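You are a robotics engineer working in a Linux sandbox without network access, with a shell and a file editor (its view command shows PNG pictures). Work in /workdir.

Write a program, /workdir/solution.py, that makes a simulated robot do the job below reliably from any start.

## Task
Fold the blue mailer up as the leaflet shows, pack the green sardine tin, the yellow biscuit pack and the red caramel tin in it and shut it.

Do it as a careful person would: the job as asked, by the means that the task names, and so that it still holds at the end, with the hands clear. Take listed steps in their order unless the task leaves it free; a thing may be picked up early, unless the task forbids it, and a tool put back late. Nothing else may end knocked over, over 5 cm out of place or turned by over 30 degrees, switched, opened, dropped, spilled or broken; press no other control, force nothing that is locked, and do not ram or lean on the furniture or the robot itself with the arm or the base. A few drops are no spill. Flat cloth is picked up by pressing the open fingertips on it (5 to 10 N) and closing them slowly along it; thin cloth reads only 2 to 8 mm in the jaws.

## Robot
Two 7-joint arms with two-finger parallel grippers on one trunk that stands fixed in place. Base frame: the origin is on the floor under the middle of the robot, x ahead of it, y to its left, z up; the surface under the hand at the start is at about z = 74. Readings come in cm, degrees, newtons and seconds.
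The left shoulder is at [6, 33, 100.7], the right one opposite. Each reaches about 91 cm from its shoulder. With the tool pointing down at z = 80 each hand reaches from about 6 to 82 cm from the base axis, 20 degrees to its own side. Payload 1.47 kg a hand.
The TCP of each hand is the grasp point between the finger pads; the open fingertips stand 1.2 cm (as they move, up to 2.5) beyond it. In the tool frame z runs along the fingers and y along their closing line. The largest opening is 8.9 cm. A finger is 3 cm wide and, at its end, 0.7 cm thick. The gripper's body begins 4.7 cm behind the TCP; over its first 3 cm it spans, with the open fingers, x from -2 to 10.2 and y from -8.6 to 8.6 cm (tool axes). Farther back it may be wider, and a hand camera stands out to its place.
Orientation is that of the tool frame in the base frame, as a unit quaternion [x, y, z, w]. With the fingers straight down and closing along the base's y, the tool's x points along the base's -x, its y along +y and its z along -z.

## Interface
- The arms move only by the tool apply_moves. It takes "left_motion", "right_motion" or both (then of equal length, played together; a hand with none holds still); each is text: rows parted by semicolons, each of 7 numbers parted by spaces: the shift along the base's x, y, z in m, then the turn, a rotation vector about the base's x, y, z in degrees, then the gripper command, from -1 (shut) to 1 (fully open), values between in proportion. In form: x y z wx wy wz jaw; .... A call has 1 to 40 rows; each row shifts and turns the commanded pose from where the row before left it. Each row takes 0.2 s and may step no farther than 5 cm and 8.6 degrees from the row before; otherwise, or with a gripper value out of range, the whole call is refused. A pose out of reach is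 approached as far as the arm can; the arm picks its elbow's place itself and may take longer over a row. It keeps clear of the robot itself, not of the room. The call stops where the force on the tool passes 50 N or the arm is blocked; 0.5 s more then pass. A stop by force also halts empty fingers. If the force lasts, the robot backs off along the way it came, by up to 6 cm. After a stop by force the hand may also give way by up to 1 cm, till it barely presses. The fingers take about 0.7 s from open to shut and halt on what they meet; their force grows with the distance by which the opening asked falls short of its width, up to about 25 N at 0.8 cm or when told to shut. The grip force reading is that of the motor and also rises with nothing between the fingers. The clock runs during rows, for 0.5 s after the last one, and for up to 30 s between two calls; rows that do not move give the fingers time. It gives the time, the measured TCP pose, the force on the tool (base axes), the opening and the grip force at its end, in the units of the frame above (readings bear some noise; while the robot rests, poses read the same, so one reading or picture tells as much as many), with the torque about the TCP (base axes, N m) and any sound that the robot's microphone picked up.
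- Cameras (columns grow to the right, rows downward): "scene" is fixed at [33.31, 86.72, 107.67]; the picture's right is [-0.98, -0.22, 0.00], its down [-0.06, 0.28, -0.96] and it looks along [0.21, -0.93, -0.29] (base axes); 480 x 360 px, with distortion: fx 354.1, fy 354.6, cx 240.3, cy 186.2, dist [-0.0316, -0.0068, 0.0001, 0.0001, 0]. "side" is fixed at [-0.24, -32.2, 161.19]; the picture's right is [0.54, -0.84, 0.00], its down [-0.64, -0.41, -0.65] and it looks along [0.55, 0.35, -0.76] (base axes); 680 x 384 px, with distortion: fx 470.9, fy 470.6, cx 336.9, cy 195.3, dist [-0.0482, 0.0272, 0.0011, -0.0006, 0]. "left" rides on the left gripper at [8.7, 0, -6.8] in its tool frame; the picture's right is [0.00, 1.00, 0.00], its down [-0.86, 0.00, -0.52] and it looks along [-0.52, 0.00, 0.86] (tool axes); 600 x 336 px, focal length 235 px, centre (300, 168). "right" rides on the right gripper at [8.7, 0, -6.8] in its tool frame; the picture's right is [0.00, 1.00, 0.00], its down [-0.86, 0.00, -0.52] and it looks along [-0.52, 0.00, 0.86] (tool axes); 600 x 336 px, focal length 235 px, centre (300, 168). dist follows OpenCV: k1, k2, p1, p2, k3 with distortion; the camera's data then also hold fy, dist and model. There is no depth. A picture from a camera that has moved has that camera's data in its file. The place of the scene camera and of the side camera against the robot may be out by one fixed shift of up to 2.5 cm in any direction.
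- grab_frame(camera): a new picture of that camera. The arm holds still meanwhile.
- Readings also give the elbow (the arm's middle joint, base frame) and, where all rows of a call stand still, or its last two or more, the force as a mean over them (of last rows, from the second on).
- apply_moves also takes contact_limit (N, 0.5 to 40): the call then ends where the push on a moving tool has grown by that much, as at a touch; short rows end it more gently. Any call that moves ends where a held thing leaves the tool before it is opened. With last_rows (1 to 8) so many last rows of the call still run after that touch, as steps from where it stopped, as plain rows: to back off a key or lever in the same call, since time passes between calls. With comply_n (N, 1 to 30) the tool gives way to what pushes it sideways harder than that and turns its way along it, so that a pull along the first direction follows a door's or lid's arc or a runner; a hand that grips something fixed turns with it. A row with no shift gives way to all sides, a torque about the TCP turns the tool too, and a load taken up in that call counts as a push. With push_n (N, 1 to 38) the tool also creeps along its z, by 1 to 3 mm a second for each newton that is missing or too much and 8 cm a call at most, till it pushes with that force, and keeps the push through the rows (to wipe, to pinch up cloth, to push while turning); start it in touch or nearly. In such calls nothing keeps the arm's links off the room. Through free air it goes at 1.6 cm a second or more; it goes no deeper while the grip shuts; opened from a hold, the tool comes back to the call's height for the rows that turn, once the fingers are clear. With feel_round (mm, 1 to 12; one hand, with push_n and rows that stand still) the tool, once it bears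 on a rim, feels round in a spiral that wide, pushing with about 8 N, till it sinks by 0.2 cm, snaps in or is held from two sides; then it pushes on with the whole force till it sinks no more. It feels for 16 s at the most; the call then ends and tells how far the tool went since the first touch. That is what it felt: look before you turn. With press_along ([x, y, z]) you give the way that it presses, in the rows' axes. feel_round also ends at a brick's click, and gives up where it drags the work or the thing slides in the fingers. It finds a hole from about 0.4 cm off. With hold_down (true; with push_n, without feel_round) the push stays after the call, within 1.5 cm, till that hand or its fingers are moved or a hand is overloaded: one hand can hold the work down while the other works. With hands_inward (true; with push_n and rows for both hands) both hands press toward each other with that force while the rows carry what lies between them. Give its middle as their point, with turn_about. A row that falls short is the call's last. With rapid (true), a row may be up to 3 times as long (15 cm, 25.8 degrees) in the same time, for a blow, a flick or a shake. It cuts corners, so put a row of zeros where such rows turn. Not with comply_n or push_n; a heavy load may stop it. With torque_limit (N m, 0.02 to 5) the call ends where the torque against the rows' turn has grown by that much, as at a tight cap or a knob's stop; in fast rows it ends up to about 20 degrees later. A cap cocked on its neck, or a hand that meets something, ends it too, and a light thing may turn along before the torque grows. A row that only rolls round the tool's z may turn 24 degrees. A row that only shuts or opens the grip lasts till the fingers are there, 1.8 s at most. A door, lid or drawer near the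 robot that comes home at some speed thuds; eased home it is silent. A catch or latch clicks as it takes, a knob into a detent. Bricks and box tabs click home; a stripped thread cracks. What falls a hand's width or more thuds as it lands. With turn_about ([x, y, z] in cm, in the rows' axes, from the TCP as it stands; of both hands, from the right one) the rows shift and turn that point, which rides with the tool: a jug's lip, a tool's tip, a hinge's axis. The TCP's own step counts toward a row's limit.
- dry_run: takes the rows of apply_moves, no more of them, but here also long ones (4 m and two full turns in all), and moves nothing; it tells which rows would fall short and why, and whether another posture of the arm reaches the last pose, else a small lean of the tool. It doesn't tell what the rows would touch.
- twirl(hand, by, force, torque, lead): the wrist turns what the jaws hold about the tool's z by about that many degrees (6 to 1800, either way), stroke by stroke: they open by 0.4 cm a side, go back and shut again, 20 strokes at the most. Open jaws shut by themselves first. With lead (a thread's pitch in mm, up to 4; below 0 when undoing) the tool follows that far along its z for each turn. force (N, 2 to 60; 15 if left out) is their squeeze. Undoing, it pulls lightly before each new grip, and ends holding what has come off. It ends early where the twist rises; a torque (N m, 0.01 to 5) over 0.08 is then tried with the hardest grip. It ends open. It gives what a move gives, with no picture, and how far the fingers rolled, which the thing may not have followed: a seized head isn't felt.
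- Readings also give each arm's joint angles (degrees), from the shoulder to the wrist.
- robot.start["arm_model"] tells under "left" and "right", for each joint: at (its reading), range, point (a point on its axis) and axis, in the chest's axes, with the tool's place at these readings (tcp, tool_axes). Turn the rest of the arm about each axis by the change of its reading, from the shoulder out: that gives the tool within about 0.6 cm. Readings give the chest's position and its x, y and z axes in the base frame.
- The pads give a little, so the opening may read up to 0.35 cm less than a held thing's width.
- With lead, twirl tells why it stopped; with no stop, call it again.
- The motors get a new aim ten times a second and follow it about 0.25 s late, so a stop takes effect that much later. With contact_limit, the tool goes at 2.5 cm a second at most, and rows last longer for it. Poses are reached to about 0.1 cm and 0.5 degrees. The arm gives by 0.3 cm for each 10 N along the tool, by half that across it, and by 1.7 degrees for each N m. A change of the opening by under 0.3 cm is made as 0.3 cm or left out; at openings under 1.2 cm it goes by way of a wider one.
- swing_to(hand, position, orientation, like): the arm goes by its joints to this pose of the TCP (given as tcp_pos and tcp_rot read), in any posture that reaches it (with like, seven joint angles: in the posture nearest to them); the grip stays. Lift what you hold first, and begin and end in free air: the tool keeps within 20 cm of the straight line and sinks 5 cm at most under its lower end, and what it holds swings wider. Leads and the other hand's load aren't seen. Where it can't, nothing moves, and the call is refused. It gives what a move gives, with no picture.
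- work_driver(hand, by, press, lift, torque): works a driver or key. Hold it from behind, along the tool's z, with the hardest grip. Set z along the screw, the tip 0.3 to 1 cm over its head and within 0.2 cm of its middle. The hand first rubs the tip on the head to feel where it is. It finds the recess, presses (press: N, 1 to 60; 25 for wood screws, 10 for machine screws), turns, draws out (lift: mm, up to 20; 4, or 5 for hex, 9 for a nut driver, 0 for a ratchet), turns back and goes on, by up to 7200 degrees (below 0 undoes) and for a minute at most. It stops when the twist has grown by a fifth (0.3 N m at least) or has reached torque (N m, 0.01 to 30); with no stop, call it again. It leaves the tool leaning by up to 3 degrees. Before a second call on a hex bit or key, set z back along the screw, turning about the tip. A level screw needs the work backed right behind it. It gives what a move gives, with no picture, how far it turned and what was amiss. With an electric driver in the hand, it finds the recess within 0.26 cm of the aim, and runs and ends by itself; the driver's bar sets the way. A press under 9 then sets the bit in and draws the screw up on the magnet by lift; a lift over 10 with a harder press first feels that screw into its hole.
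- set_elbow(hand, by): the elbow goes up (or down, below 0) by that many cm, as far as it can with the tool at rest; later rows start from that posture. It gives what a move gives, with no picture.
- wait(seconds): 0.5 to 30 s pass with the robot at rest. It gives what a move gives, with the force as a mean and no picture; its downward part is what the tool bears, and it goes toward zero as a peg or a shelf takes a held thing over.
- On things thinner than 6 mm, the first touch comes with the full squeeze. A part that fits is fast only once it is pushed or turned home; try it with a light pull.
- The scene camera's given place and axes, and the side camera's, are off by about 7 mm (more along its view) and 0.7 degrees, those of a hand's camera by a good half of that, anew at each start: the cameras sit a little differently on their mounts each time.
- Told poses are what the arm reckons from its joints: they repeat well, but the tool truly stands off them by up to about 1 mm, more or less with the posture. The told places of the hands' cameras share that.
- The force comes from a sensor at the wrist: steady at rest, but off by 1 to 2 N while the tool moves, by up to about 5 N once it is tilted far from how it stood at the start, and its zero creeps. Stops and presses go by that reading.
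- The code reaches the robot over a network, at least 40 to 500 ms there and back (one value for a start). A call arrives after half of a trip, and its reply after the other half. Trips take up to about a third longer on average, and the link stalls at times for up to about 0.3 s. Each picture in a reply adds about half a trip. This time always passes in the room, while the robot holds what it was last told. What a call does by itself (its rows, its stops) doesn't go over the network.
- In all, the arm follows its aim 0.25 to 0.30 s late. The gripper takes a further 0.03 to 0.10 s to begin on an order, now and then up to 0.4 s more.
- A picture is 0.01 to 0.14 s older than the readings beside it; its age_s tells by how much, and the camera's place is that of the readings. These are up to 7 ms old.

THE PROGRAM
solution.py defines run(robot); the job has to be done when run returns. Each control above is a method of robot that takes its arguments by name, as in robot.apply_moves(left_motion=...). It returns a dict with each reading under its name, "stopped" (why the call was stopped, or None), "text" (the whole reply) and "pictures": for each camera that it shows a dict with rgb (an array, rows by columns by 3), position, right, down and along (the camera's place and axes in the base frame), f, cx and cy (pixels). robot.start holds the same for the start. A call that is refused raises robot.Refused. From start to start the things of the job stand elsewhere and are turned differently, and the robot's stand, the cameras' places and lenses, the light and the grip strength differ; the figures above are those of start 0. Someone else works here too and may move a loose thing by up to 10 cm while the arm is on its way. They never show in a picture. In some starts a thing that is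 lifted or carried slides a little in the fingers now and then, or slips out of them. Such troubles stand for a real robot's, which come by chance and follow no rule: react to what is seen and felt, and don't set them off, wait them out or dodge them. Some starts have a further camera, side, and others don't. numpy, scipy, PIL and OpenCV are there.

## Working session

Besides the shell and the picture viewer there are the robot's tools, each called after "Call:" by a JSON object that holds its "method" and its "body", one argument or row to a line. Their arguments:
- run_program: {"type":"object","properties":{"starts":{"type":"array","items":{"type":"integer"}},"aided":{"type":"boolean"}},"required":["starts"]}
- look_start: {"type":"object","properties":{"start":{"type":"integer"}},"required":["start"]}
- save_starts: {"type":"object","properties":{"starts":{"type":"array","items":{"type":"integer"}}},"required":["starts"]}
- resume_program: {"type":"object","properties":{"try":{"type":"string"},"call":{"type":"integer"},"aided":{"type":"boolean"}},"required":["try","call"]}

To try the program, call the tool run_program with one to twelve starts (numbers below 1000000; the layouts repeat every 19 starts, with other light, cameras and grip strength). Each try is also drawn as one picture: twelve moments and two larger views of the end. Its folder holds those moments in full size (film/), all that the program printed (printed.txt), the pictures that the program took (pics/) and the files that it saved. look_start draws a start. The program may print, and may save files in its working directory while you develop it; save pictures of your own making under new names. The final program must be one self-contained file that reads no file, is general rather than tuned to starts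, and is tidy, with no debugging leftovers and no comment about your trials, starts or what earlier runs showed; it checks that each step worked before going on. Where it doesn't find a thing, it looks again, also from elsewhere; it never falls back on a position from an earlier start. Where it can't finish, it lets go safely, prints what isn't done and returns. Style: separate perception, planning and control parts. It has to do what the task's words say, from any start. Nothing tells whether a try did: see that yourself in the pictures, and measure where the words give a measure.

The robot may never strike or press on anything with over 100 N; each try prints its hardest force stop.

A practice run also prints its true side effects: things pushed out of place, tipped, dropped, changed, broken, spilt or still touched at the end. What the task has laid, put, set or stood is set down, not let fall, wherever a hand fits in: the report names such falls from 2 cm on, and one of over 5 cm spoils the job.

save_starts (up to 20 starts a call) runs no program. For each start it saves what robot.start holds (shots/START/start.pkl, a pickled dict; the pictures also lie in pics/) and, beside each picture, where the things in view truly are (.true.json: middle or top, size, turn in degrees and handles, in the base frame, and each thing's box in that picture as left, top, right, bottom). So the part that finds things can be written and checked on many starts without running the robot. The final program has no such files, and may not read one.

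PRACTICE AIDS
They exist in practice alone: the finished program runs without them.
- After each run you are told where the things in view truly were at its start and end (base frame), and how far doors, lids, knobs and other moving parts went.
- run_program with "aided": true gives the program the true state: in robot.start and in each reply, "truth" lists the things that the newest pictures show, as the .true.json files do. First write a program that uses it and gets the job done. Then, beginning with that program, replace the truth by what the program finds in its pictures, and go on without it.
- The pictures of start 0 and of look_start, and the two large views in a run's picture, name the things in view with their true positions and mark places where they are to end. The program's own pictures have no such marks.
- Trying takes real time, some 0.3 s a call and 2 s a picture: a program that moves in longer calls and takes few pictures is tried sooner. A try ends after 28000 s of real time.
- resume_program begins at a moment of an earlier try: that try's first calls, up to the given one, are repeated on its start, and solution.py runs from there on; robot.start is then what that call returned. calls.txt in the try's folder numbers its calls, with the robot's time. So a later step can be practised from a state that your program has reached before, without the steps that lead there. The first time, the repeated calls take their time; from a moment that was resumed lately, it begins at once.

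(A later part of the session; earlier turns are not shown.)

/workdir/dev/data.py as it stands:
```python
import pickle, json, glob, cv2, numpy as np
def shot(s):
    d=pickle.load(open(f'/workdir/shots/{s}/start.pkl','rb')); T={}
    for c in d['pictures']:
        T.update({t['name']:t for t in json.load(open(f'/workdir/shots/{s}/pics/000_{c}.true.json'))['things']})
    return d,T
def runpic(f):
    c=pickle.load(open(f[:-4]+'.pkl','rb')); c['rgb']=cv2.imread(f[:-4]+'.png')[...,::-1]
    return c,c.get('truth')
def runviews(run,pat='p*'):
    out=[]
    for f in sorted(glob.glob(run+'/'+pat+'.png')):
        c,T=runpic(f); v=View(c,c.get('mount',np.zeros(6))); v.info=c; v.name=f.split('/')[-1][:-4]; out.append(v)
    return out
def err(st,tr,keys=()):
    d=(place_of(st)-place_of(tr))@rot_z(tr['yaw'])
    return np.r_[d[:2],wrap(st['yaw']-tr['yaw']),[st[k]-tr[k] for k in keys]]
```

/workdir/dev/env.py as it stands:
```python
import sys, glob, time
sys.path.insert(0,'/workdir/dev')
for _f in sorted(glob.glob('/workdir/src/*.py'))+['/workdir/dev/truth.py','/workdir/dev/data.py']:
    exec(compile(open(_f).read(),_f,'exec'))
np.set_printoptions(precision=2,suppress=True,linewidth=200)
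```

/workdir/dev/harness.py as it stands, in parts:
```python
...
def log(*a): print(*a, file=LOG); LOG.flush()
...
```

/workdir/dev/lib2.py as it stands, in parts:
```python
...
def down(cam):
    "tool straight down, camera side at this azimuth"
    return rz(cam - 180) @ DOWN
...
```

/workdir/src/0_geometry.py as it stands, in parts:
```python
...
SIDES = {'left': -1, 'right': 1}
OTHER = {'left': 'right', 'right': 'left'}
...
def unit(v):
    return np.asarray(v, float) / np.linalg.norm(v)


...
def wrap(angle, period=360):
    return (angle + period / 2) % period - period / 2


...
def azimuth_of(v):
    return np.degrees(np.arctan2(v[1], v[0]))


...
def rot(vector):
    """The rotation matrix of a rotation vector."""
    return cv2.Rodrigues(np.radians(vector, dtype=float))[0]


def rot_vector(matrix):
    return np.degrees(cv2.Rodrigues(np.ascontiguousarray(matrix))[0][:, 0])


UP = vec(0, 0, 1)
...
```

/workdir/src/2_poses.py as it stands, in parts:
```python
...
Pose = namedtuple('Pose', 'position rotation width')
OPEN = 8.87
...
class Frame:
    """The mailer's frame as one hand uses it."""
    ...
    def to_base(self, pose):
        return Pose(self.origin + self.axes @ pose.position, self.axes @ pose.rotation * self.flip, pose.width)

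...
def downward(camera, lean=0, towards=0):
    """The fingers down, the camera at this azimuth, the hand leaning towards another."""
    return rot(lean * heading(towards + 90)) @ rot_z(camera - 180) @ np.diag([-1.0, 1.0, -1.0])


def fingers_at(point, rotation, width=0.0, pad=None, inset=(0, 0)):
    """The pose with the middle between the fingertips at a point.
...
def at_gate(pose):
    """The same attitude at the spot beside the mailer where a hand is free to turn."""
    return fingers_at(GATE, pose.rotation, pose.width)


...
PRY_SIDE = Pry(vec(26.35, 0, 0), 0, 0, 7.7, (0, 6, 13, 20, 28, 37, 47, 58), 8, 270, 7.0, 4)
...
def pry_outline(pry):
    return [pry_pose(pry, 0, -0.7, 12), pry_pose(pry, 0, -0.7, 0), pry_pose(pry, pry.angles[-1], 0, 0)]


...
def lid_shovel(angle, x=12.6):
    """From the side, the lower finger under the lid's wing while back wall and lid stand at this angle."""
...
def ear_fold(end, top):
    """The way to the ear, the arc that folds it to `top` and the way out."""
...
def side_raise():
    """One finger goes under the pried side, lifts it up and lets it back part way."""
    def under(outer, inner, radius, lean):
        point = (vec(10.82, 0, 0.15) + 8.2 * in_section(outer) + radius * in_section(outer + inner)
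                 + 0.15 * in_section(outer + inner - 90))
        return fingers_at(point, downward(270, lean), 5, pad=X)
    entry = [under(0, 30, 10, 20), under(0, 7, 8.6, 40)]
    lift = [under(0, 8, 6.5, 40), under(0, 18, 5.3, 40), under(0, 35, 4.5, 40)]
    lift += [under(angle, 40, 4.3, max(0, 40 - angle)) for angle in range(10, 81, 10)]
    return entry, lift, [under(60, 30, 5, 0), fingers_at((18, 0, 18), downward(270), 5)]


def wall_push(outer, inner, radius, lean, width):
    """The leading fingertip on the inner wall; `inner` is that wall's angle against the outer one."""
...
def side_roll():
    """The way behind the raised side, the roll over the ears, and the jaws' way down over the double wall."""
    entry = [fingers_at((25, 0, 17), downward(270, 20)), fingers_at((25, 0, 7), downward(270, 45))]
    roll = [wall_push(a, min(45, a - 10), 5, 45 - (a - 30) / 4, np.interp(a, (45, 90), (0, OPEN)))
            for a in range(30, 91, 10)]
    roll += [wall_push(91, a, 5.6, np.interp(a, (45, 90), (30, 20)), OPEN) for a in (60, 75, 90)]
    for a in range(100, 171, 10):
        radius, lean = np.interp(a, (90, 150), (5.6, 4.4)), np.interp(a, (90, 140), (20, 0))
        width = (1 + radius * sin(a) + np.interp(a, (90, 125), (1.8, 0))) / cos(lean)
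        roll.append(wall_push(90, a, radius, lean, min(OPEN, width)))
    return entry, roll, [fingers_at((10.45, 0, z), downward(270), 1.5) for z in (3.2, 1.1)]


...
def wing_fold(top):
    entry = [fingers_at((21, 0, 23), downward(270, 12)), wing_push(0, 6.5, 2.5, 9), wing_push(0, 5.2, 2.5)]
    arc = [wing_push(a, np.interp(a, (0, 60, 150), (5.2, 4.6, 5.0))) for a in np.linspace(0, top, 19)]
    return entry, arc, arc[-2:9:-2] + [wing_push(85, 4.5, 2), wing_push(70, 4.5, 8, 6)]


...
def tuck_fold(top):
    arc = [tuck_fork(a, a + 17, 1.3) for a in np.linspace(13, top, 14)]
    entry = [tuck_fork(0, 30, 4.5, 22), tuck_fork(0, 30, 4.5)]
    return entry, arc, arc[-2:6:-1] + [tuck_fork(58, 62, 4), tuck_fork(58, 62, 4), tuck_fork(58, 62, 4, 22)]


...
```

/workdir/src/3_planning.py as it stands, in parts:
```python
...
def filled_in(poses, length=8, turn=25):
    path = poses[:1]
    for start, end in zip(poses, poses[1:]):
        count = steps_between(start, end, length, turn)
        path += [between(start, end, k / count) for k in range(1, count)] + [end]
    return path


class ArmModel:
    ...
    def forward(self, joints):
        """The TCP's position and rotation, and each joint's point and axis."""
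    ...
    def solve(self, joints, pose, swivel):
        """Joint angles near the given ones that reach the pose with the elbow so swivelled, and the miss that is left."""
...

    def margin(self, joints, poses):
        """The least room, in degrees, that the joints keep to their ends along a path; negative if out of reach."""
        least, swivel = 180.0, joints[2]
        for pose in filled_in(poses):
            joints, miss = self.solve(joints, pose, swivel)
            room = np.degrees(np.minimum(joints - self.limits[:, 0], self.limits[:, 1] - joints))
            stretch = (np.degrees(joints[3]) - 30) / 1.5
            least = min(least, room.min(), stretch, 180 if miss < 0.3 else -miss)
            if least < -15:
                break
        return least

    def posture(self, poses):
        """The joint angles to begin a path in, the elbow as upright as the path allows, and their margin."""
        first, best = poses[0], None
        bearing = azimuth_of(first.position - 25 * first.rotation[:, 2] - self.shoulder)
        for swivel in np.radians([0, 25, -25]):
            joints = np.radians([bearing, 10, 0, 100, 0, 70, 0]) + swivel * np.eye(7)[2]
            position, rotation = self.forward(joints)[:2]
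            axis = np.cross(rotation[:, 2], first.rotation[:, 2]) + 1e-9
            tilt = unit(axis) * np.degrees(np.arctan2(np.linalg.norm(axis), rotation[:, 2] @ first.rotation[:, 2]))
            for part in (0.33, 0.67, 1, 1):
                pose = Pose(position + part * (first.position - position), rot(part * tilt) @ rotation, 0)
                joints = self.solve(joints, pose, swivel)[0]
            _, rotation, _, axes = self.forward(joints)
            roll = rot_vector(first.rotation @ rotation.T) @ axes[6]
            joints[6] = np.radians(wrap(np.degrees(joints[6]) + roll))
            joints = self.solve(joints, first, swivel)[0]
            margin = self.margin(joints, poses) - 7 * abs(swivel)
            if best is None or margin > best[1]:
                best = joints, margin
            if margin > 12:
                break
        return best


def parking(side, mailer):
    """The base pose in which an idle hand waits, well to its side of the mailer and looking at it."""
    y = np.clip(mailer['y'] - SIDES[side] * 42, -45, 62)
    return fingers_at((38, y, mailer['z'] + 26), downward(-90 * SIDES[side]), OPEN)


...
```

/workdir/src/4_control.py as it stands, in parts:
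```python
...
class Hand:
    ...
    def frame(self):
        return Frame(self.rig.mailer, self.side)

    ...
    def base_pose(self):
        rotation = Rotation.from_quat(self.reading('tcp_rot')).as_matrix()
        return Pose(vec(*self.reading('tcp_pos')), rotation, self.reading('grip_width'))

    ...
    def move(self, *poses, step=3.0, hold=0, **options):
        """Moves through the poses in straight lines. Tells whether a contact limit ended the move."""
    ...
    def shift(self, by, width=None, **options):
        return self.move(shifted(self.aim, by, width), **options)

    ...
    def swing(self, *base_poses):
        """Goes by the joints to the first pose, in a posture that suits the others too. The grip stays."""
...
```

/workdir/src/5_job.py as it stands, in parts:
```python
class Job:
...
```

```bash
cd /workdir; cat > dev/extra.py <<'E'
def gated(p): p=list(p); return [at_gate(p[0])]+p
def thin(*parts,n=3): return [q for p in parts for q in p[:-1:n]+p[-1:]]
def probe(self):
    P={'shovel':gated([lid_shovel(0,22)]+[lid_shovel(a) for a in range(0,147,29)]+[lid_shovel(80,24)]),
     'ears':gated(thin(*ear_fold(-1,142),*ear_fold(1,142),n=6)),'raise':gated(pry_outline(PRY_SIDE)+thin(*side_raise(),n=4)),
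     'roll':gated(thin(*side_roll(),n=4)),'wing':gated(thin(*wing_fold(180),n=6)),'tuck':gated(thin(*tuck_fold(116),n=6))}
    rec=[]
    for side,k,sts in (('right','roll',[(45.5,27,-105),(45,27,-90),(40,36,-110),(45,33,-115),(50,27,-105)]),('right','raise',[(45.5,27,-105),(45,27,-90),(40,36,-110)]),('right','ears',[(45.5,27,-105),(40,30,-120)]),('right','tuck',[(46.7,17,-89),(45,20,-110)]),('right','wing',[(46.7,17,-89)]),
                       ('left','raise',[(45.5,27,-105),(45,27,-120)]),('left','roll',[(45.5,27,-105),(45,27,-120)]),('left','shovel',[(44,24.8,-90),(44,30,-100)]),('left','wing',[(45.5,27,-105)]),('left','ears',[(45.5,27,-105)])):
        hand=self.rig.hands[side]; other=self.rig.hands[OTHER[side]]
        other.swing(fingers_at((30,-55*SIDES[other.side],104),downward(-90*SIDES[other.side]),OPEN))
        for x,y,yaw in sts:
            self.rig.mailer.update(x=x,y=y,z=77.5,yaw=yaw); path=[hand.frame.to_base(p) for p in P[k]]; out=[]
            try:
                hand.swing(*path); out.append((tuple(path[0]),hand.joints,0))
                for p,b in zip(P[k][1:],path[1:]):
                    hand.move(p); out.append((tuple(b),hand.joints,np.linalg.norm(hand.base_pose.position-b.position)))
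            except Trouble as e: log('trouble',e)
            rec.append((side,k,x,y,yaw,len(path),out))
            try: hand.shift(12*UP)
            except Trouble: pass
    pickle.dump(rec,open('rec.pkl','wb'))
Job.probe=probe
Job.steps=lambda self:[self.probe]
E
./B
```

```text
(no output)
```

Call:
{"method": "run_program", "body": {
  "starts": [4]
}}

```text
start 4: the program ran to its end; ended at 465 s after 266 calls; force stops 0; side effects: none; picture: runs/058_start4/film.png
truly, at the start (base frame, cm): blue mailer middle [45.2, 1.8, 74.1], turned -125.0 degrees; green sardine tin middle [35.4, -43.0, 76.0], turned -53.0 degrees; blue mailer inside top [45.5, 1.6, 74.3], turned -125.0 degrees; yellow biscuit pack middle [43.0, -37.3, 76.0], turned -53.0 degrees; red caramel tin middle [50.4, -31.7, 76.0], turned -53.0 degrees; blue mailer front wall middle [36.7, 7.8, 74.1], turned to 0.0 degrees (shut 90.0, open 0.0); blue mailer back wall middle [53.7, -4.2, 74.1], turned to -0.0 degrees (shut 90.0, open 0.0); blue mailer left outer wall middle [53.6, 13.7, 74.1], turned to 0.0 degrees (shut 90.0, open 0.0); blue mailer left front ear middle [44.6, 18.8, 74.1], turned to -0.0 degrees (shut 90.0, open 0.0); goods board middle [43.4, -37.0, 74.5], turned -53.0 degrees; blue mailer left back ear middle [61.4, 6.9, 74.1], turned to 0.0 degrees (shut 90.0, open 0.0); blue mailer left wall top middle [56.0, 17.1, 74.1], turned to 0.0 degrees (shut 90.0, open 0.0); blue mailer right outer wall middle [36.8, -10.1, 74.1], turned to 0.0 degrees (shut 90.0, open 0.0); blue mailer right front ear middle [29.0, -3.3, 74.1], turned to -0.0 degrees (shut 90.0, open 0.0); blue mailer right back ear middle [45.8, -15.1, 74.1], turned to 0.0 degrees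 (shut 90.0, open 0.0); blue mailer left inner wall middle [58.3, 20.4, 74.1], turned to 0.0 degrees (shut 90.0, open 0.0)
truly, at the end (base frame, cm): blue mailer middle [45.2, 1.8, 74.1], turned -125.0 degrees; green sardine tin middle [35.4, -43.0, 76.0], turned -53.0 degrees; blue mailer inside top [45.5, 1.6, 74.3], turned -125.0 degrees; yellow biscuit pack middle [43.0, -37.3, 76.0], turned -53.0 degrees; red caramel tin middle [50.4, -31.7, 76.0], turned -53.0 degrees; blue mailer left inner wall middle [58.3, 20.4, 74.1], turned to 0.0 degrees (shut 90.0, open 0.0); blue mailer left front ear middle [44.6, 18.8, 74.1], turned to -0.0 degrees (shut 90.0, open 0.0); blue mailer left wall top middle [56.0, 17.1, 74.1], turned to 0.0 degrees (shut 90.0, open 0.0); blue mailer left outer wall middle [53.6, 13.7, 74.1], turned to 0.0 degrees (shut 90.0, open 0.0); goods board middle [43.4, -37.0, 74.5], turned -53.0 degrees; blue mailer left back ear middle [61.4, 6.9, 74.1], turned to 0.0 degrees (shut 90.0, open 0.0); blue mailer front wall middle [36.7, 7.8, 74.1], turned to 0.0 degrees (shut 90.0, open 0.0)
truly, parts that move: blue mailer front wall turns from 90 (shut) to 0 (open) degrees: 0 at the start, 0 to 0 on the way, 0 at the end; blue mailer back wall turns from 90 (shut) to 0 (open) degrees: -0 at the start, -0 to -0 on the way, -0 at the end; blue mailer left outer wall turns from 90 (shut) to 0 (open) degrees: 0 at the start, 0 to 0 on the way, 0 at the end; blue mailer left front ear turns from 90 (shut) to 0 (open) degrees: -0 at the start, -0 to -0 on the way, -0 at the end; blue mailer left back ear turns from 90 (shut) to 0 (open) degrees: 0 at the start, 0 to 0 on the way, 0 at the end; blue mailer left wall top turns from 90 (shut) to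 0 (open) degrees: 0 at the start, 0 to 0 on the way, 0 at the end; blue mailer right outer wall turns from 90 (shut) to 0 (open) degrees: 0 at the start, 0 to 0 on the way, 0 at the end; blue mailer right front ear turns from 90 (shut) to 0 (open) degrees: -0 at the start, -0 to -0 on the way, -0 at the end
```

```bash
cd /workdir; cat > /tmp/rec.py <<'E'
exec(open('/workdir/dev/env.py').read())
rec=pickle.load(open('runs/058_start4/rec.pkl','rb'))
for side,k,x,y,yaw,n,out in rec:
    J=np.degrees([o[1] for o in out])
    print(side,k,x,y,yaw,len(out),'/',n,'miss %.1f'%max([o[2] for o in out] or [0]), 'J3',J[:,2].round().astype(int).tolist(),'J7',J[:,6].round().astype(int).tolist())
for i in (0,1,5):
    print(rec[i][:5]); print(np.degrees([o[1] for o in rec[i][-1]]).round().astype(int))
E
python3 /tmp/rec.py; grep -i "trouble\|!!" runs/058_start4/log.txt | cut -c1-250 | head
```

```text
right roll 45.5 27 -105 7 / 11 miss 0.9 J3 [0, -8, -88, -93, -124, -113, -92] J7 [-116, -131, -176, -173, -129, -79, -73]
right roll 45 27 -90 11 / 11 miss 0.2 J3 [0, -4, 77, 75, 68, 52, 44, 40, 40, 40, 39] J7 [-147, -157, -141, -138, -127, -116, -112, -111, -110, -111, -110]
right roll 40 36 -110 11 / 11 miss 0.2 J3 [24, 17, 76, 68, -1, -10, -12, -12, -12, -11, -11] J7 [-92, -106, -144, -144, -122, -109, -104, -102, -102, -102, -102]
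right roll 45 33 -115 11 / 11 miss 0.1 J3 [23, 16, 76, 68, -1, -9, -11, -11, -13, -13, -13] J7 [-91, -105, -143, -144, -121, -108, -103, -101, -102, -102, -102]
right roll 50 27 -105 10 / 11 miss 3.0 J3 [-1, -8, -104, -108, -126, -112, -95, -91, -91, -91] J7 [-121, -136, -136, -134, -122, -84, -79, -79, -79, -79]
right raise 45.5 27 -105 12 / 12 miss 0.1 J3 [1, -4, -2, -1, 4, 66, 62, 52, 40, 37, 40, 44] J7 [-108, -119, -121, -117, -143, -130, -130, -113, -98, -98, -99, -104]
right raise 45 27 -90 12 / 12 miss 0.2 J3 [1, -1, -1, 0, 6, 67, 65, 47, 35, 34, 35, 38] J7 [-133, -140, -142, -137, -166, -175, -170, -137, -117, -115, -117, -123]
right raise 40 36 -110 12 / 12 miss 0.1 J3 [7, -2, -2, -2, 2, 70, 64, -17, -17, -15, -19, -20] J7 [-88, -100, -101, -99, -109, -157, -155, -112, -103, -101, -104, -103]
right ears 45.5 27 -105 15 / 15 miss 0.1 J3 [-39, -35, -34, -34, -35, -34, -34, -37, -39, -40, -39, -38, -34, -36, -38] J7 [130, 131, 119, 121, 129, 136, 134, 128, 125, 139, 137, 135, 140, 138, 131]
right ears 40 30 -120 15 / 15 miss 0.1 J3 [-17, -22, -14, -13, -12, -9, -8, -8, -3, 54, 56, 54, 49, 51, 56] J7 [6, 53, 80, 83, 91, 91, 91, 89, 88, 50, 46, 42, 36, 38, 45]
right tuck 46.7 17 -89 10 / 10 miss 0.1 J3 [8, 11, 20, 20, 20, 18, 18, 18, 21, 11] J7 [3, 14, 13, 12, -40, -91, -99, -91, -24, -22]
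right tuck 45 20 -110 10 / 10 miss 0.1 J3 [-15, -33, -22, -22, -21, -29, -29, -28, -22, -34] J7 [-12, 0, 0, -1, -53, -102, -110, -102, -38, -38]
right wing 46.7 17 -89 9 / 9 miss 0.2 J3 [-1, -1, 0, 0, 1, -4, -5, -6, 0] J7 [-154, -155, -156, -155, -146, -113, -110, -108, -154]
left raise 45.5 27 -105 12 / 12 miss 0.1 J3 [22, 27, 26, 29, 29, 28, 28, 33, 38, 40, 37, 33] J7 [129, 145, 150, 149, 137, 132, 132, 140, 155, 158, 154, 149]
left raise 45 27 -120 12 / 12 miss 0.1 J3 [4, 4, 2, 3, 3, 5, 7, 6, 8, 10, 8, 5] J7 [122, 132, 132, 135, 123, 121, 122, 127, 145, 148, 144, 139]
left roll 45.5 27 -105 11 / 11 miss 0.1 J3 [-9, -5, -3, -3, -2, 1, 3, 3, 3, 3, 3] J7 [124, 131, 122, 122, 129, 137, 151, 161, 160, 160, 160]
left roll 45 27 -120 11 / 11 miss 0.2 J3 [-2, 0, 4, 3, 2, 4, 4, 4, 4, 4, 4] J7 [117, 126, 124, 122, 124, 129, 140, 148, 147, 147, 147]
left shovel 44 24.8 -90 9 / 9 miss 0.1 J3 [-7, 6, 7, 15, 19, 22, 19, 13, 15] J7 [121, 144, 143, 110, 84, 50, 8, -36, 58]
left shovel 44 30 -100 8 / 9 miss 6.9 J3 [20, 25, 23, 32, 38, 25, 25, 24] J7 [125, 150, 149, 121, 99, 52, 11, -29]
left wing 45.5 27 -105 9 / 9 miss 0.1 J3 [0, 6, 10, 10, 10, 8, 12, 11, 5] J7 [128, 140, 152, 150, 137, 116, 117, 116, 134]
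left ears 45.5 27 -105 15 / 15 miss 0.1 J3 [-4, -4, -2, -1, 1, 3, 2, 0, 0, 5, 4, 3, 4, 3, 1] J7 [121, 116, 110, 111, 116, 117, 117, 117, 119, 131, 128, 122, 122, 121, 121]
('right', 'roll', 45.5, 27, -105)
[[  55  -22    0  137   10   47 -116]
 [  52   -9   -8  132   14   40 -131]
 [ 134  -37  -88  152   43  -14 -176]
 [ 143  -34  -93  147   43  -12 -173]
 [ 175  -18 -124  130   10    8 -129]
 [ 175  -50 -113  106  -58   40  -79]
 [ 175  -75  -92   96  -80   71  -73]]
('right', 'roll', 45, 27, -90)
[[  43  -18    0  131   18   54 -147]
 [  40    2   -4  119   22   49 -157]
 [ -49   52   77  137  -27   14 -141]
 [ -42   50   75  134  -26   12 -138]
 [ -21   39   68  120  -20   22 -127]
 [   5   41   52  103  -26   34 -116]
 [  19   45   44   87  -30   54 -112]
 [  24   47   40   80  -32   64 -111]
 [  24   47   40   81  -32   63 -110]
 [  23   47   40   82  -32   63 -111]
 [  24   48   39   83  -33   60 -110]]
('right', 'raise', 45.5, 27, -105)
[[  56  -10    1  121    2   65 -108]
 [  51    6   -4  119    3   51 -119]
 [  49   18   -2  125    4   33 -121]
 [  50   18   -1  114    3   45 -117]
 [  42    3    4  140   27   22 -143]
 [ -33   30   66  154  -11  -15 -130]
 [ -26   30   62  150   -9  -15 -130]
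 [  -3   17   52  128   -8   24 -113]
 [  24   35   40   85  -23   68  -98]
 [  31   43   37   71  -26   74  -98]
 [  22   33   40   87  -22   68  -99]
 [  13   20   44   96  -15   70 -104]]
#8 probe:1113 r:(8.6,-.0,6.2) f(0,-0,-0) w5.68 |  !! right hand REACH: row 2 (row 2: joint 1 at its end (1 is at the shoulder); short by 0.9 cm and 8.0 degrees)
#9 probe:1113 r:(8.6,.0,5.8) f(0,-0,0) w2.48 |  !! right hand REACH: row 1 (row 1: joint 1 at its end (1 is at the shoulder); short by 1.1 cm and 8.0 degrees)
trouble the right arm cannot reach
#10 probe:1116 r:(8.6,.2,10.8) f(-0,0,0) w2.48 |  !! right hand REACH: row 2 (row 2: joint 1 at its end (1 is at the shoulder); short by 1.0 cm and 0.0 degrees)
#53 probe:1113 r:(8.7,-.0,6.5) f(0,-0,0) w5.64 |  !! right hand REACH: row 2 (row 2: joint 1 at its end (1 is at the shoulder); short by 0.9 cm and 8.0 degrees)
#54 probe:1113 r:(8.6,-.0,6.1) f(0,-0,0) w2.44 |  !! right hand REACH: row 1 (row 1: joint 1 at its end (1 is at the shoulder); short by 0.7 cm and 6.0 degrees)
#55 probe:1113 r:(8.6,-.0,6.1) f(0,-0,0) w1.76 |  !! right hand REACH: row 1 (row 1: joint 1 at its end (1 is at the shoulder); short by 0.9 cm and 6.0 degrees)
#56 probe:1113 r:(8.6,-.0,6.1) f(0,-0,0) w1.44 |  !! right hand REACH: row 1 (row 1: joint 1 at its end (1 is at the shoulder); short by 1.0 cm and 6.0 degrees)
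#57 probe:1113 r:(8.6,-.0,6.1) f(0,-0,0) w1.44 |  !! right hand REACH: row 1 (row 1: joint 1 at its end (1 is at the shoulder); short by 1.7 cm and 6.0 degrees)
trouble the right arm cannot reach
```

```bash
cd /workdir; python3 - <<'E'
p='src/3_planning.py'; s=open(p).read()
old=s[s.index("    def margin(self, joints, poses):"):s.index("def parking(")]
new='''    def margin(self, joints, poses):
        """The least room, in degrees, that the joints keep to their ends, a stretched arm and a whirling wrist."""
        least, swivel = 180.0, joints[2]
        for pose in filled_in(poses):
            before = joints
            joints, miss = self.solve(joints, pose, swivel)
            room = np.degrees(np.minimum(joints - self.limits[:, 0], self.limits[:, 1] - joints)).min()
            stretch, whirl = np.degrees(joints[3]) - 30, 60 - np.degrees(abs(joints - before)[4])
            least = min(least, room, stretch / 1.5, whirl, 180 if miss < 0.3 else -miss)
            if least < -15:
                break
        return least

    def first_joints(self, pose, swivel):
        """The joint angles for a pose, found by way of the plain posture with the fingers down."""
        bearing = azimuth_of(pose.position - 25 * pose.rotation[:, 2] - self.shoulder)
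        joints = np.radians([bearing - 0.7 * swivel, 10, swivel, 100, 0, 70, 0])
        position, rotation = self.forward(joints)[:2]
        axis = np.cross(rotation[:, 2], pose.rotation[:, 2]) + 1e-9
        tilt = unit(axis) * np.degrees(np.arctan2(np.linalg.norm(axis), rotation[:, 2] @ pose.rotation[:, 2]))
        for part in (0.33, 0.67, 1):
            on_the_way = Pose(position + part * (pose.position - position), rot(part * tilt) @ rotation, 0)
            joints = self.solve(joints, on_the_way, np.radians(swivel))[0]
        _, rotation, _, axes = self.forward(joints)
        joints[6] = np.radians(wrap(np.degrees(joints[6]) + rot_vector(pose.rotation @ rotation.T) @ axes[6]))
        return self.solve(joints, pose, np.radians(swivel))[0]

    def posture(self, poses):
        """The joint angles to begin a path in, the elbow as upright as the path allows, and their margin."""
        best = None
        for outward in (0, 25, -25, 45, 65):
            joints = self.first_joints(poses[0], -np.sign(self.shoulder[1]) * outward)
            margin = self.margin(joints, poses) - abs(outward) / 12
            if best is None or margin > best[1]:
                best = joints, margin
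            if margin > 18:
                break
        return best


'''
s=s.replace(old,new); open(p,'w').write(s)
E
cat > /tmp/st2.py <<'E'
exec(open('/tmp/st.py').read().split("if __name__")[0])
def one(side,k,x,y,yaw):
    f=Frame(dict(x=x,y=y,z=74,yaw=yaw),side); j,m=M[side].posture([f.to_base(p) for p in P[k]]); return '%3.0f/%-3.0f'%(np.clip(m,-9,40),np.degrees(j[2]))
for a in sys.argv[1:]:
    side,k=a.split(':'); side={'r':'right','l':'left'}[side]; print(a,' columns: yaw -120 -105 -90 | y=42,36,30,24,18,12')
    for x in (50,45,40,35):
        print(x,' | '.join(''.join(one(side,k,x,y,yaw) for y in (42,36,30,24,18,12)) for yaw in (-120,-105,-90)))
E
python3 /tmp/st2.py r:roll r:raise r:ears r:hold r:wall l:roll l:raise l:ears l:epress l:wing l:hold
```

```text
r:roll  columns: yaw -120 -105 -90 | y=42,36,30,24,18,12
50  -9/62   3/-0  23/24  -9/-24 -9/-23 -9/-22 |  -9/25  -9/45  -4/61  -9/-0  -9/-0  -9/23  |  -9/25  -9/45   8/63  -9/60  -9/24  -9/24 
45  -2/-0  18/-0  23/-0  -0/0   -4/-23 -4/-22 |  -9/25  12/44  -9/-24 -9/-0  -9/49  -9/22  |  -9/45   4/64  -9/60  -9/-0  -9/-0  -9/23 
40  -5/-0  24/-25 18/-0   9/0   -4/-0  -8/-22 |  -7/25  -9/62  -9/-0  -9/-0  -9/-22 -9/34  |  -9/45   5/62  -9/-0  -9/23  -9/-23 -9/-22
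35  10/-25 -9/44  -4/0   -0/0   -5/-0  -9/-0  |  10/25  -9/-24 -9/-0  -9/-23 -9/-21 -9/0   |   3/44  -9/0   -9/-0  -9/39  -9/0   -9/34 
r:raise  columns: yaw -120 -105 -90 | y=42,36,30,24,18,12
50  -9/-0  -3/-0  16/-0  21/25  -9/-24 -9/-0  |  -9/25  -5/24   8/44  25/44  21/58  -9/-0  |  -9/63  -9/44   2/44  19/64   3/61  -9/-24
45  -9/-0  -5/-0  25/-0  17/-0  10/0   -9/-23 |  -9/0   -7/24  19/44  19/59  -9/-0  -9/-0  |  -9/24  -9/44  14/64  14/61  -6/57  -9/-0 
40  -3/-0  15/-0  21/-0  12/-0   4/0   -2/0   |  -3/0   12/24  21/44  -9/-24 -9/-0  -9/-0  |  -8/24   5/44  22/62  12/57  -9/-0  -9/23 
35  -9/-0  21/-0  18/-0   8/-0  -1/0   -8/0   |  -9/-0  19/0   14/43  -9/-24 -9/-23 -9/-21 |  -9/24  16/44  26/60  -9/-0  -9/-0  -9/22 
r:ears  columns: yaw -120 -105 -90 | y=42,36,30,24,18,12
50  14/44  35/7   23/5   13/-20  3/-7  -8/-22 |  22/-0  23/-2  20/-4  13/-2   9/23  12/23  |  11/0   18/0   20/-0  22/-0  25/-0  29/0  
45  13/47  -9/75  23/6    8/18  -2/18  -9/1   |  26/-31 28/-30 19/-6   8/-3  -1/24   3/22  |  17/0   18/-0  19/-0  20/-0  22/-0  23/-0 
40  13/48  -5/33  14/56   4/40  -6/41  -9/-3  |  32/-3  22/-6  10/-25 -2/-25 -9/3   -9/38  |  18/-1  17/-1  16/-1  16/23  16/-0  14/-0 
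35  14/47   0/32  -9/29   3/62  -6/63  -9/-22 |  28/3   17/-1   6/-7  -3/-2  -9/26  -9/-1  |  19/-2  16/-2  10/-1   9/23   7/0    4/-0 
r:hold  columns: yaw -120 -105 -90 | y=42,36,30,24,18,12
50  -9/44  -7/0   -1/24  -7/0   -1/0    3/0   |  -9/-0  -9/0   12/-24 14/-25 17/0   21/0   |  -9/-0  -9/0   19/0   31/0   34/0   38/0  
45  -9/-0  -9/0    3/64  -3/0   -6/0   -3/0   |  -9/-0  -5/0    7/0   10/0   13/0   16/0   |  -8/25   5/0   24/0   27/0   30/0   34/0  
40  -7/-0  -4/0    8/24   1/0   -1/0   -5/0   |  -6/0    1/0    3/0    5/0    8/0   12/0   |  -9/0   17/0   20/0   22/0   25/0   29/0  
35  -6/-0   7/0   13/24   7/24   3/0    1/0   |  -9/0   -5/0   -3/0    0/0    3/0    6/0   |  -9/0   17/-24 16/0   18/0   21/0   24/0  
r:wall  columns: yaw -120 -105 -90 | y=42,36,30,24,18,12
50  -9/-25 -5/0   24/0   37/0   40/0   40/0   |  -8/-0  -5/0   25/0   37/0   40/0   40/0   |  -9/44  -5/0   22/0   35/0   31/0   24/0  
45  -3/-0  15/0   32/0   40/0   40/0   40/0   |  -3/-0  16/0   32/0   40/0   40/0   39/0   |  -3/-0  14/0   31/0   40/0   36/0   28/0  
40  -9/-0  23/0   37/0   40/0   40/0   36/0   |  -5/0   24/0   38/0   40/0   40/0   34/0   |  -5/0   24/0   37/0   40/0   40/0   33/0  
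35   4/-0  28/0   40/0   40/0   40/0   34/0   |  10/0   30/0   40/0   40/0   37/0   30/0   |  10/0   30/0   40/0   40/0   38/0   31/0  
l:roll  columns: yaw -120 -105 -90 | y=42,36,30,24,18,12
50  -9/24  -9/-0  -9/-45 -9/-1   9/-2  15/-26 |  -9/-1  -5/-2  18/-2  23/-47 28/-68 25/-69 |  14/-3  18/-27 17/-49  8/-49  2/-51 -5/-49
45  -9/-45 -3/-1   3/-1  19/-1  22/-27 22/-46 |  -9/-2  18/-2  19/-2  18/-50 10/-48  4/-49 |  22/-4  16/-29  6/-33 -4/-5  -9/-54 -9/-29
40  -3/-2   8/-2  23/-2  24/-2  29/-68 26/-68 |  13/-3  29/-3  20/-3  11/-3   1/-3  -7/-3  |  24/-2  16/-3   6/-3  -4/-4  -9/-6  -9/-5 
35   7/-2  25/-2  26/-2  24/-2  14/-2   5/-3  |  25/-2  26/-4  21/-4  13/22   2/21  -9/21  |  27/-3  18/-4  13/22   2/20  -9/19  -9/18 
l:raise  columns: yaw -120 -105 -90 | y=42,36,30,24,18,12
50  -9/-46 -8/-1  -9/-1   0/-2  15/-2  15/-45 |  -9/-2   5/-2  17/-48 20/-69 10/-67 -1/-64 |  16/-27  9/-55  1/-3  -7/-3  -9/-4  -9/-2 
45  -9/-47 -1/-2  13/-1  22/-1  14/-2   8/-65 |  -0/-3  23/-3  16/-2   8/23  -1/-4  -8/-2  |  18/-4  11/22   3/21  -5/21  -9/21  -9/20 
40  -1/-2  16/-2  28/-2  21/-2  14/22   5/23  |  20/-3  26/-4  21/22  12/22   2/22  -9/20  |  21/-3  17/21   8/20  -2/19  -9/19  -9/-3 
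35  16/-3  30/-3  29/-3  21/-3  17/22   6/21  |  30/-2  27/-5  24/21  15/20   4/20  -8/21  |  24/-5  23/21  14/20   2/19  -9/19  -9/-26
l:ears  columns: yaw -120 -105 -90 | y=42,36,30,24,18,12
50  -9/26  -9/-41 -9/26  -4/-1  -5/0   -9/-0  |  -9/-16 -9/0    1/-0  16/-1  23/-1  27/-1  |  -5/-1  18/-1  29/-3  36/-3  40/-3  37/-3 
45  -9/-6  -9/3   -5/-1  11/-0  18/-1  21/-1  |  -8/-28  9/-0  23/-2  30/-2  35/-2  39/-2  |  17/-1  30/-2  38/-2  40/-4  35/-4  29/-4 
40  -9/24  -4/-1  11/-0  26/-1  32/-1  34/-1  |  -9/-64 21/-1  34/-2  40/-3  40/-2  39/-2  |  27/-1  38/-2  40/-2  36/-2  28/-3  20/-3 
35  -4/2    5/-0  25/-1  36/-1  40/-1  40/-1  |   8/-0  28/-1  40/-3  40/-3  37/-3  30/-3  |  31/-2  40/-2  40/-2  31/-3  21/-4  13/-5 
l:epress  columns: yaw -120 -105 -90 | y=42,36,30,24,18,12
50  33/-1  40/-1  40/-1  40/-2  40/-1  40/-1  |  40/-2  40/-2  40/-2  40/-2  40/-2  40/-1  |  40/-3  40/-3  40/-3  40/-3  40/-3  40/-2 
45  40/-2  40/-2  40/-1  40/-3  40/-2  40/-1  |  40/-3  40/-3  40/-2  40/-2  40/-3  40/-2  |  40/-4  40/-5  38/-4  37/-4  37/-5  34/-2 
40  40/-2  40/-2  39/-2  38/-2  38/-3  40/-2  |  40/-3  37/-4  34/-4  32/-3  33/-5  35/-3  |  37/-3  32/-3  29/-7  27/-6  27/-4  28/-3 
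35  37/-3  32/-3  29/-3  28/-3  29/-4  31/-2  |  33/-2  28/-6  24/-6  23/-5  23/-4  26/-4  |  29/-5  23/-6  19/-7  18/-45 18/-7  21/-3 
l:wing  columns: yaw -120 -105 -90 | y=42,36,30,24,18,12
50  14/-1  24/-1  29/-1  31/-1  26/-2  21/-1  |  26/-2  32/-2  27/-2  22/-2  23/-26 20/-47 |  28/-3  24/-3  19/-3  18/-29 10/-28  2/-3 
45  27/-2  35/-1  35/-1  32/-1  27/-2  22/-2  |  36/-3  35/-3  30/-2  24/-2  18/-2  16/-28 |  31/-4  26/-4  21/-5  15/-4   9/-4  -4/21 
40  36/-2  34/-2  29/-2  27/-2  27/-3  22/-2  |  33/-3  27/-4  23/-3  20/-3  18/-3  13/-4  |  27/-3  20/-3  15/20  12/21   7/19  -0/19 
35  32/-3  26/-3  20/-3  17/-2  17/-2  17/-3  |  26/-2  19/-4  13/22  10/21   9/21   9/21  |  19/-4  12/23   7/21   2/20   0/19   3/-43
l:hold  columns: yaw -120 -105 -90 | y=42,36,30,24,18,12
50  32/-1  40/-1  40/-1  39/-2  40/-1  40/-1  |  40/-2  38/-2  35/-2  35/-2  36/-2  39/-1  |  37/-3  33/-3  31/-3  31/-3  33/-3  37/-2 
45  38/-2  33/-2  30/-1  29/-3  30/-2  33/-1  |  33/-3  28/-3  26/-2  25/-2  26/-3  30/-2  |  28/-4  24/-5  22/-4  22/-4  24/-5  28/-2 
40  29/-2  24/-2  21/-2  19/-2  21/-3  24/-2  |  24/-3  19/-4  16/-64 15/-3  17/-5  21/-3  |  19/-3  18/-59 13/-54 12/-6  15/-4  19/-3 
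35  21/-3  16/-69 12/-67 10/-3  11/-4  15/-2  |  16/-2  13/-63  8/-59  6/-5   8/-4  13/-4  |  15/-64  8/-53  5/-48  3/-6   6/-7  11/-3 
```

```bash
cd /workdir; python3 - <<'E'
p='src/2_poses.py'; s=open(p).read()
s=s.replace("""    entry = [under(0, 30, 10, 20), under(0, 7, 8.6, 40)]
    lift = [under(0, 8, 6.5, 40), under(0, 18, 5.3, 40), under(0, 35, 4.5, 40)]
    lift += [under(angle, 40, 4.3, max(0, 40 - angle)) for angle in range(10, 81, 10)]""",
"""    entry = [under(0, 30, 10.5, 15), under(0, 5, 8.6, 25)]
    lift = [under(0, 7, 6.8, 25), under(0, 18, 5.7, 25), under(0, 35, 4.8, 25)]
    lift += [under(angle, 40, 4.3, np.interp(angle, (15, 40), (25, 0))) for angle in range(10, 81, 10)]""")
s=s.replace("""    entry = [fingers_at((25, 0, 17), downward(270, 20)), fingers_at((25, 0, 7), downward(270, 45))]
    roll = [wall_push(a, min(45, a - 10), 5, 45 - (a - 30) / 4, np.interp(a, (45, 90), (0, OPEN)))
            for a in range(30, 91, 10)]
    roll += [wall_push(91, a, 5.6, np.interp(a, (45, 90), (30, 20)), OPEN) for a in (60, 75, 90)]""",
"""    entry = [fingers_at((27, 0, z), downward(270, 20)) for z in (17, 5)]
    roll = [wall_push(a, min(45, a - 10), 5, 20, np.interp(a, (45, 90), (0, OPEN))) for a in range(30, 91, 10)]
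    roll += [wall_push(91, a, 5.6, 20, OPEN) for a in (60, 75, 90)]""")
open(p,'w').write(s)
E
python3 /tmp/st2.py r:roll r:raise l:roll l:raise
```

```text
r:roll  columns: yaw -120 -105 -90 | y=42,36,30,24,18,12
50  -9/-0   3/-0  26/-0  32/0   25/-0  19/0   |  -9/63  -5/0   24/0   19/24   6/40  -4/-0  |  -9/25  -5/0   15/44   5/43  -5/24  -9/-0 
45  -2/-0  18/-0  34/-0  25/0   17/0   10/22  |  -9/0   17/0   27/-0  18/41   7/-0   0/-22 |  -9/0   12/0   16/43   3/42  -9/41  -9/-0 
40  -5/-0  26/-0  29/-0  19/0   10/39   2/36  |  -5/0   26/0   32/-0  21/-0  16/-22 10/-21 |  -9/0   20/25  14/42   1/41  -9/-0  -9/-0 
35  13/-0  32/-0  26/0   14/0    4/38  -6/36  |  13/-0  32/0   28/-0  19/0   11/0    4/0   |   9/0   25/24  13/41  -0/-0  -7/-22 -9/-21
r:raise  columns: yaw -120 -105 -90 | y=42,36,30,24,18,12
50  -9/-0  -3/-0  16/-0  28/25  19/43  -9/-0  |  -9/0   -3/0   11/24  25/44  21/58  -9/54  |  -9/0   -6/0    4/24  21/44   4/44  -9/43 
45  -9/-0  -5/-0  25/-0  22/-0  -4/0   -3/-23 |  -9/0   -5/0   22/25  22/43  -9/55  -9/-0  |  -9/0   -9/0   16/44  14/61  -2/57  -9/41 
40  -3/-0  15/-0  29/-0  19/-0  10/0    3/0   |  -3/0   14/0   27/44   2/57  -9/-0  -9/-0  |  -5/0    8/24  25/44  12/57  -9/54  -9/49 
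35  -9/-0  20/-24 23/-25 15/-0   4/0   -5/0   |  -9/-0  20/24  25/24  -9/-0  -9/-23 -9/-0  |  -9/0   17/24  18/43  -9/55  -9/-0  -9/45 
l:roll  columns: yaw -120 -105 -90 | y=42,36,30,24,18,12
50  -5/-25 -3/-26 11/-1  21/-1  18/-2  19/-26 |   5/-1  22/-2  19/-2  25/-47 31/-68 25/-69 |  19/-3  18/-27 16/-49  8/-49  1/-51 -5/-49
45  -5/-1  18/-1  27/-1  25/-1  22/-27 22/-46 |  22/-2  27/-2  19/-2  18/-50 10/-48  4/-49 |  22/-4  16/-29  6/-33 -4/-5  -9/-54 -9/-29
40  20/-2  31/-2  33/-2  24/-2  24/-68 22/-68 |  32/-3  29/-3  20/-3  11/-3   1/-3  -7/-3  |  24/-2  16/-3   6/-3  -4/-4  -9/-6  -9/-5 
35  31/-2  29/-2  26/-2  24/-2  14/-2   5/-3  |  31/-2  26/-4  21/-4  13/22   2/21  -9/21  |  27/-3  18/-4  13/22   2/20  -9/19  -9/18 
l:raise  columns: yaw -120 -105 -90 | y=42,36,30,24,18,12
50  -9/-1   5/-1  20/-1  22/-2  20/-46 24/-65 |  16/-2  23/-2  17/-48 20/-69 10/-67 -1/-64 |  17/-27  9/-55  1/-3  -7/-3  -9/-4  -9/-2 
45  12/-2  25/-2  30/-1  22/-1  14/-2   8/-65 |  29/-3  24/-3  16/-2   8/23  -1/-4  -8/-2  |  18/-4  11/22   3/21  -5/21  -9/21  -9/20 
40  27/-2  36/-2  30/-2  21/-2  14/22   5/23  |  34/-3  26/-4  21/22  12/22   2/22  -9/20  |  21/-3  17/21   8/20  -2/19  -9/19  -9/-3 
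35  35/-3  31/-3  29/-3  21/-3  17/22   6/21  |  33/-2  27/-5  24/21  15/20   4/20  -7/21  |  24/-5  23/21  14/20   2/19  -9/19  -9/-26
```

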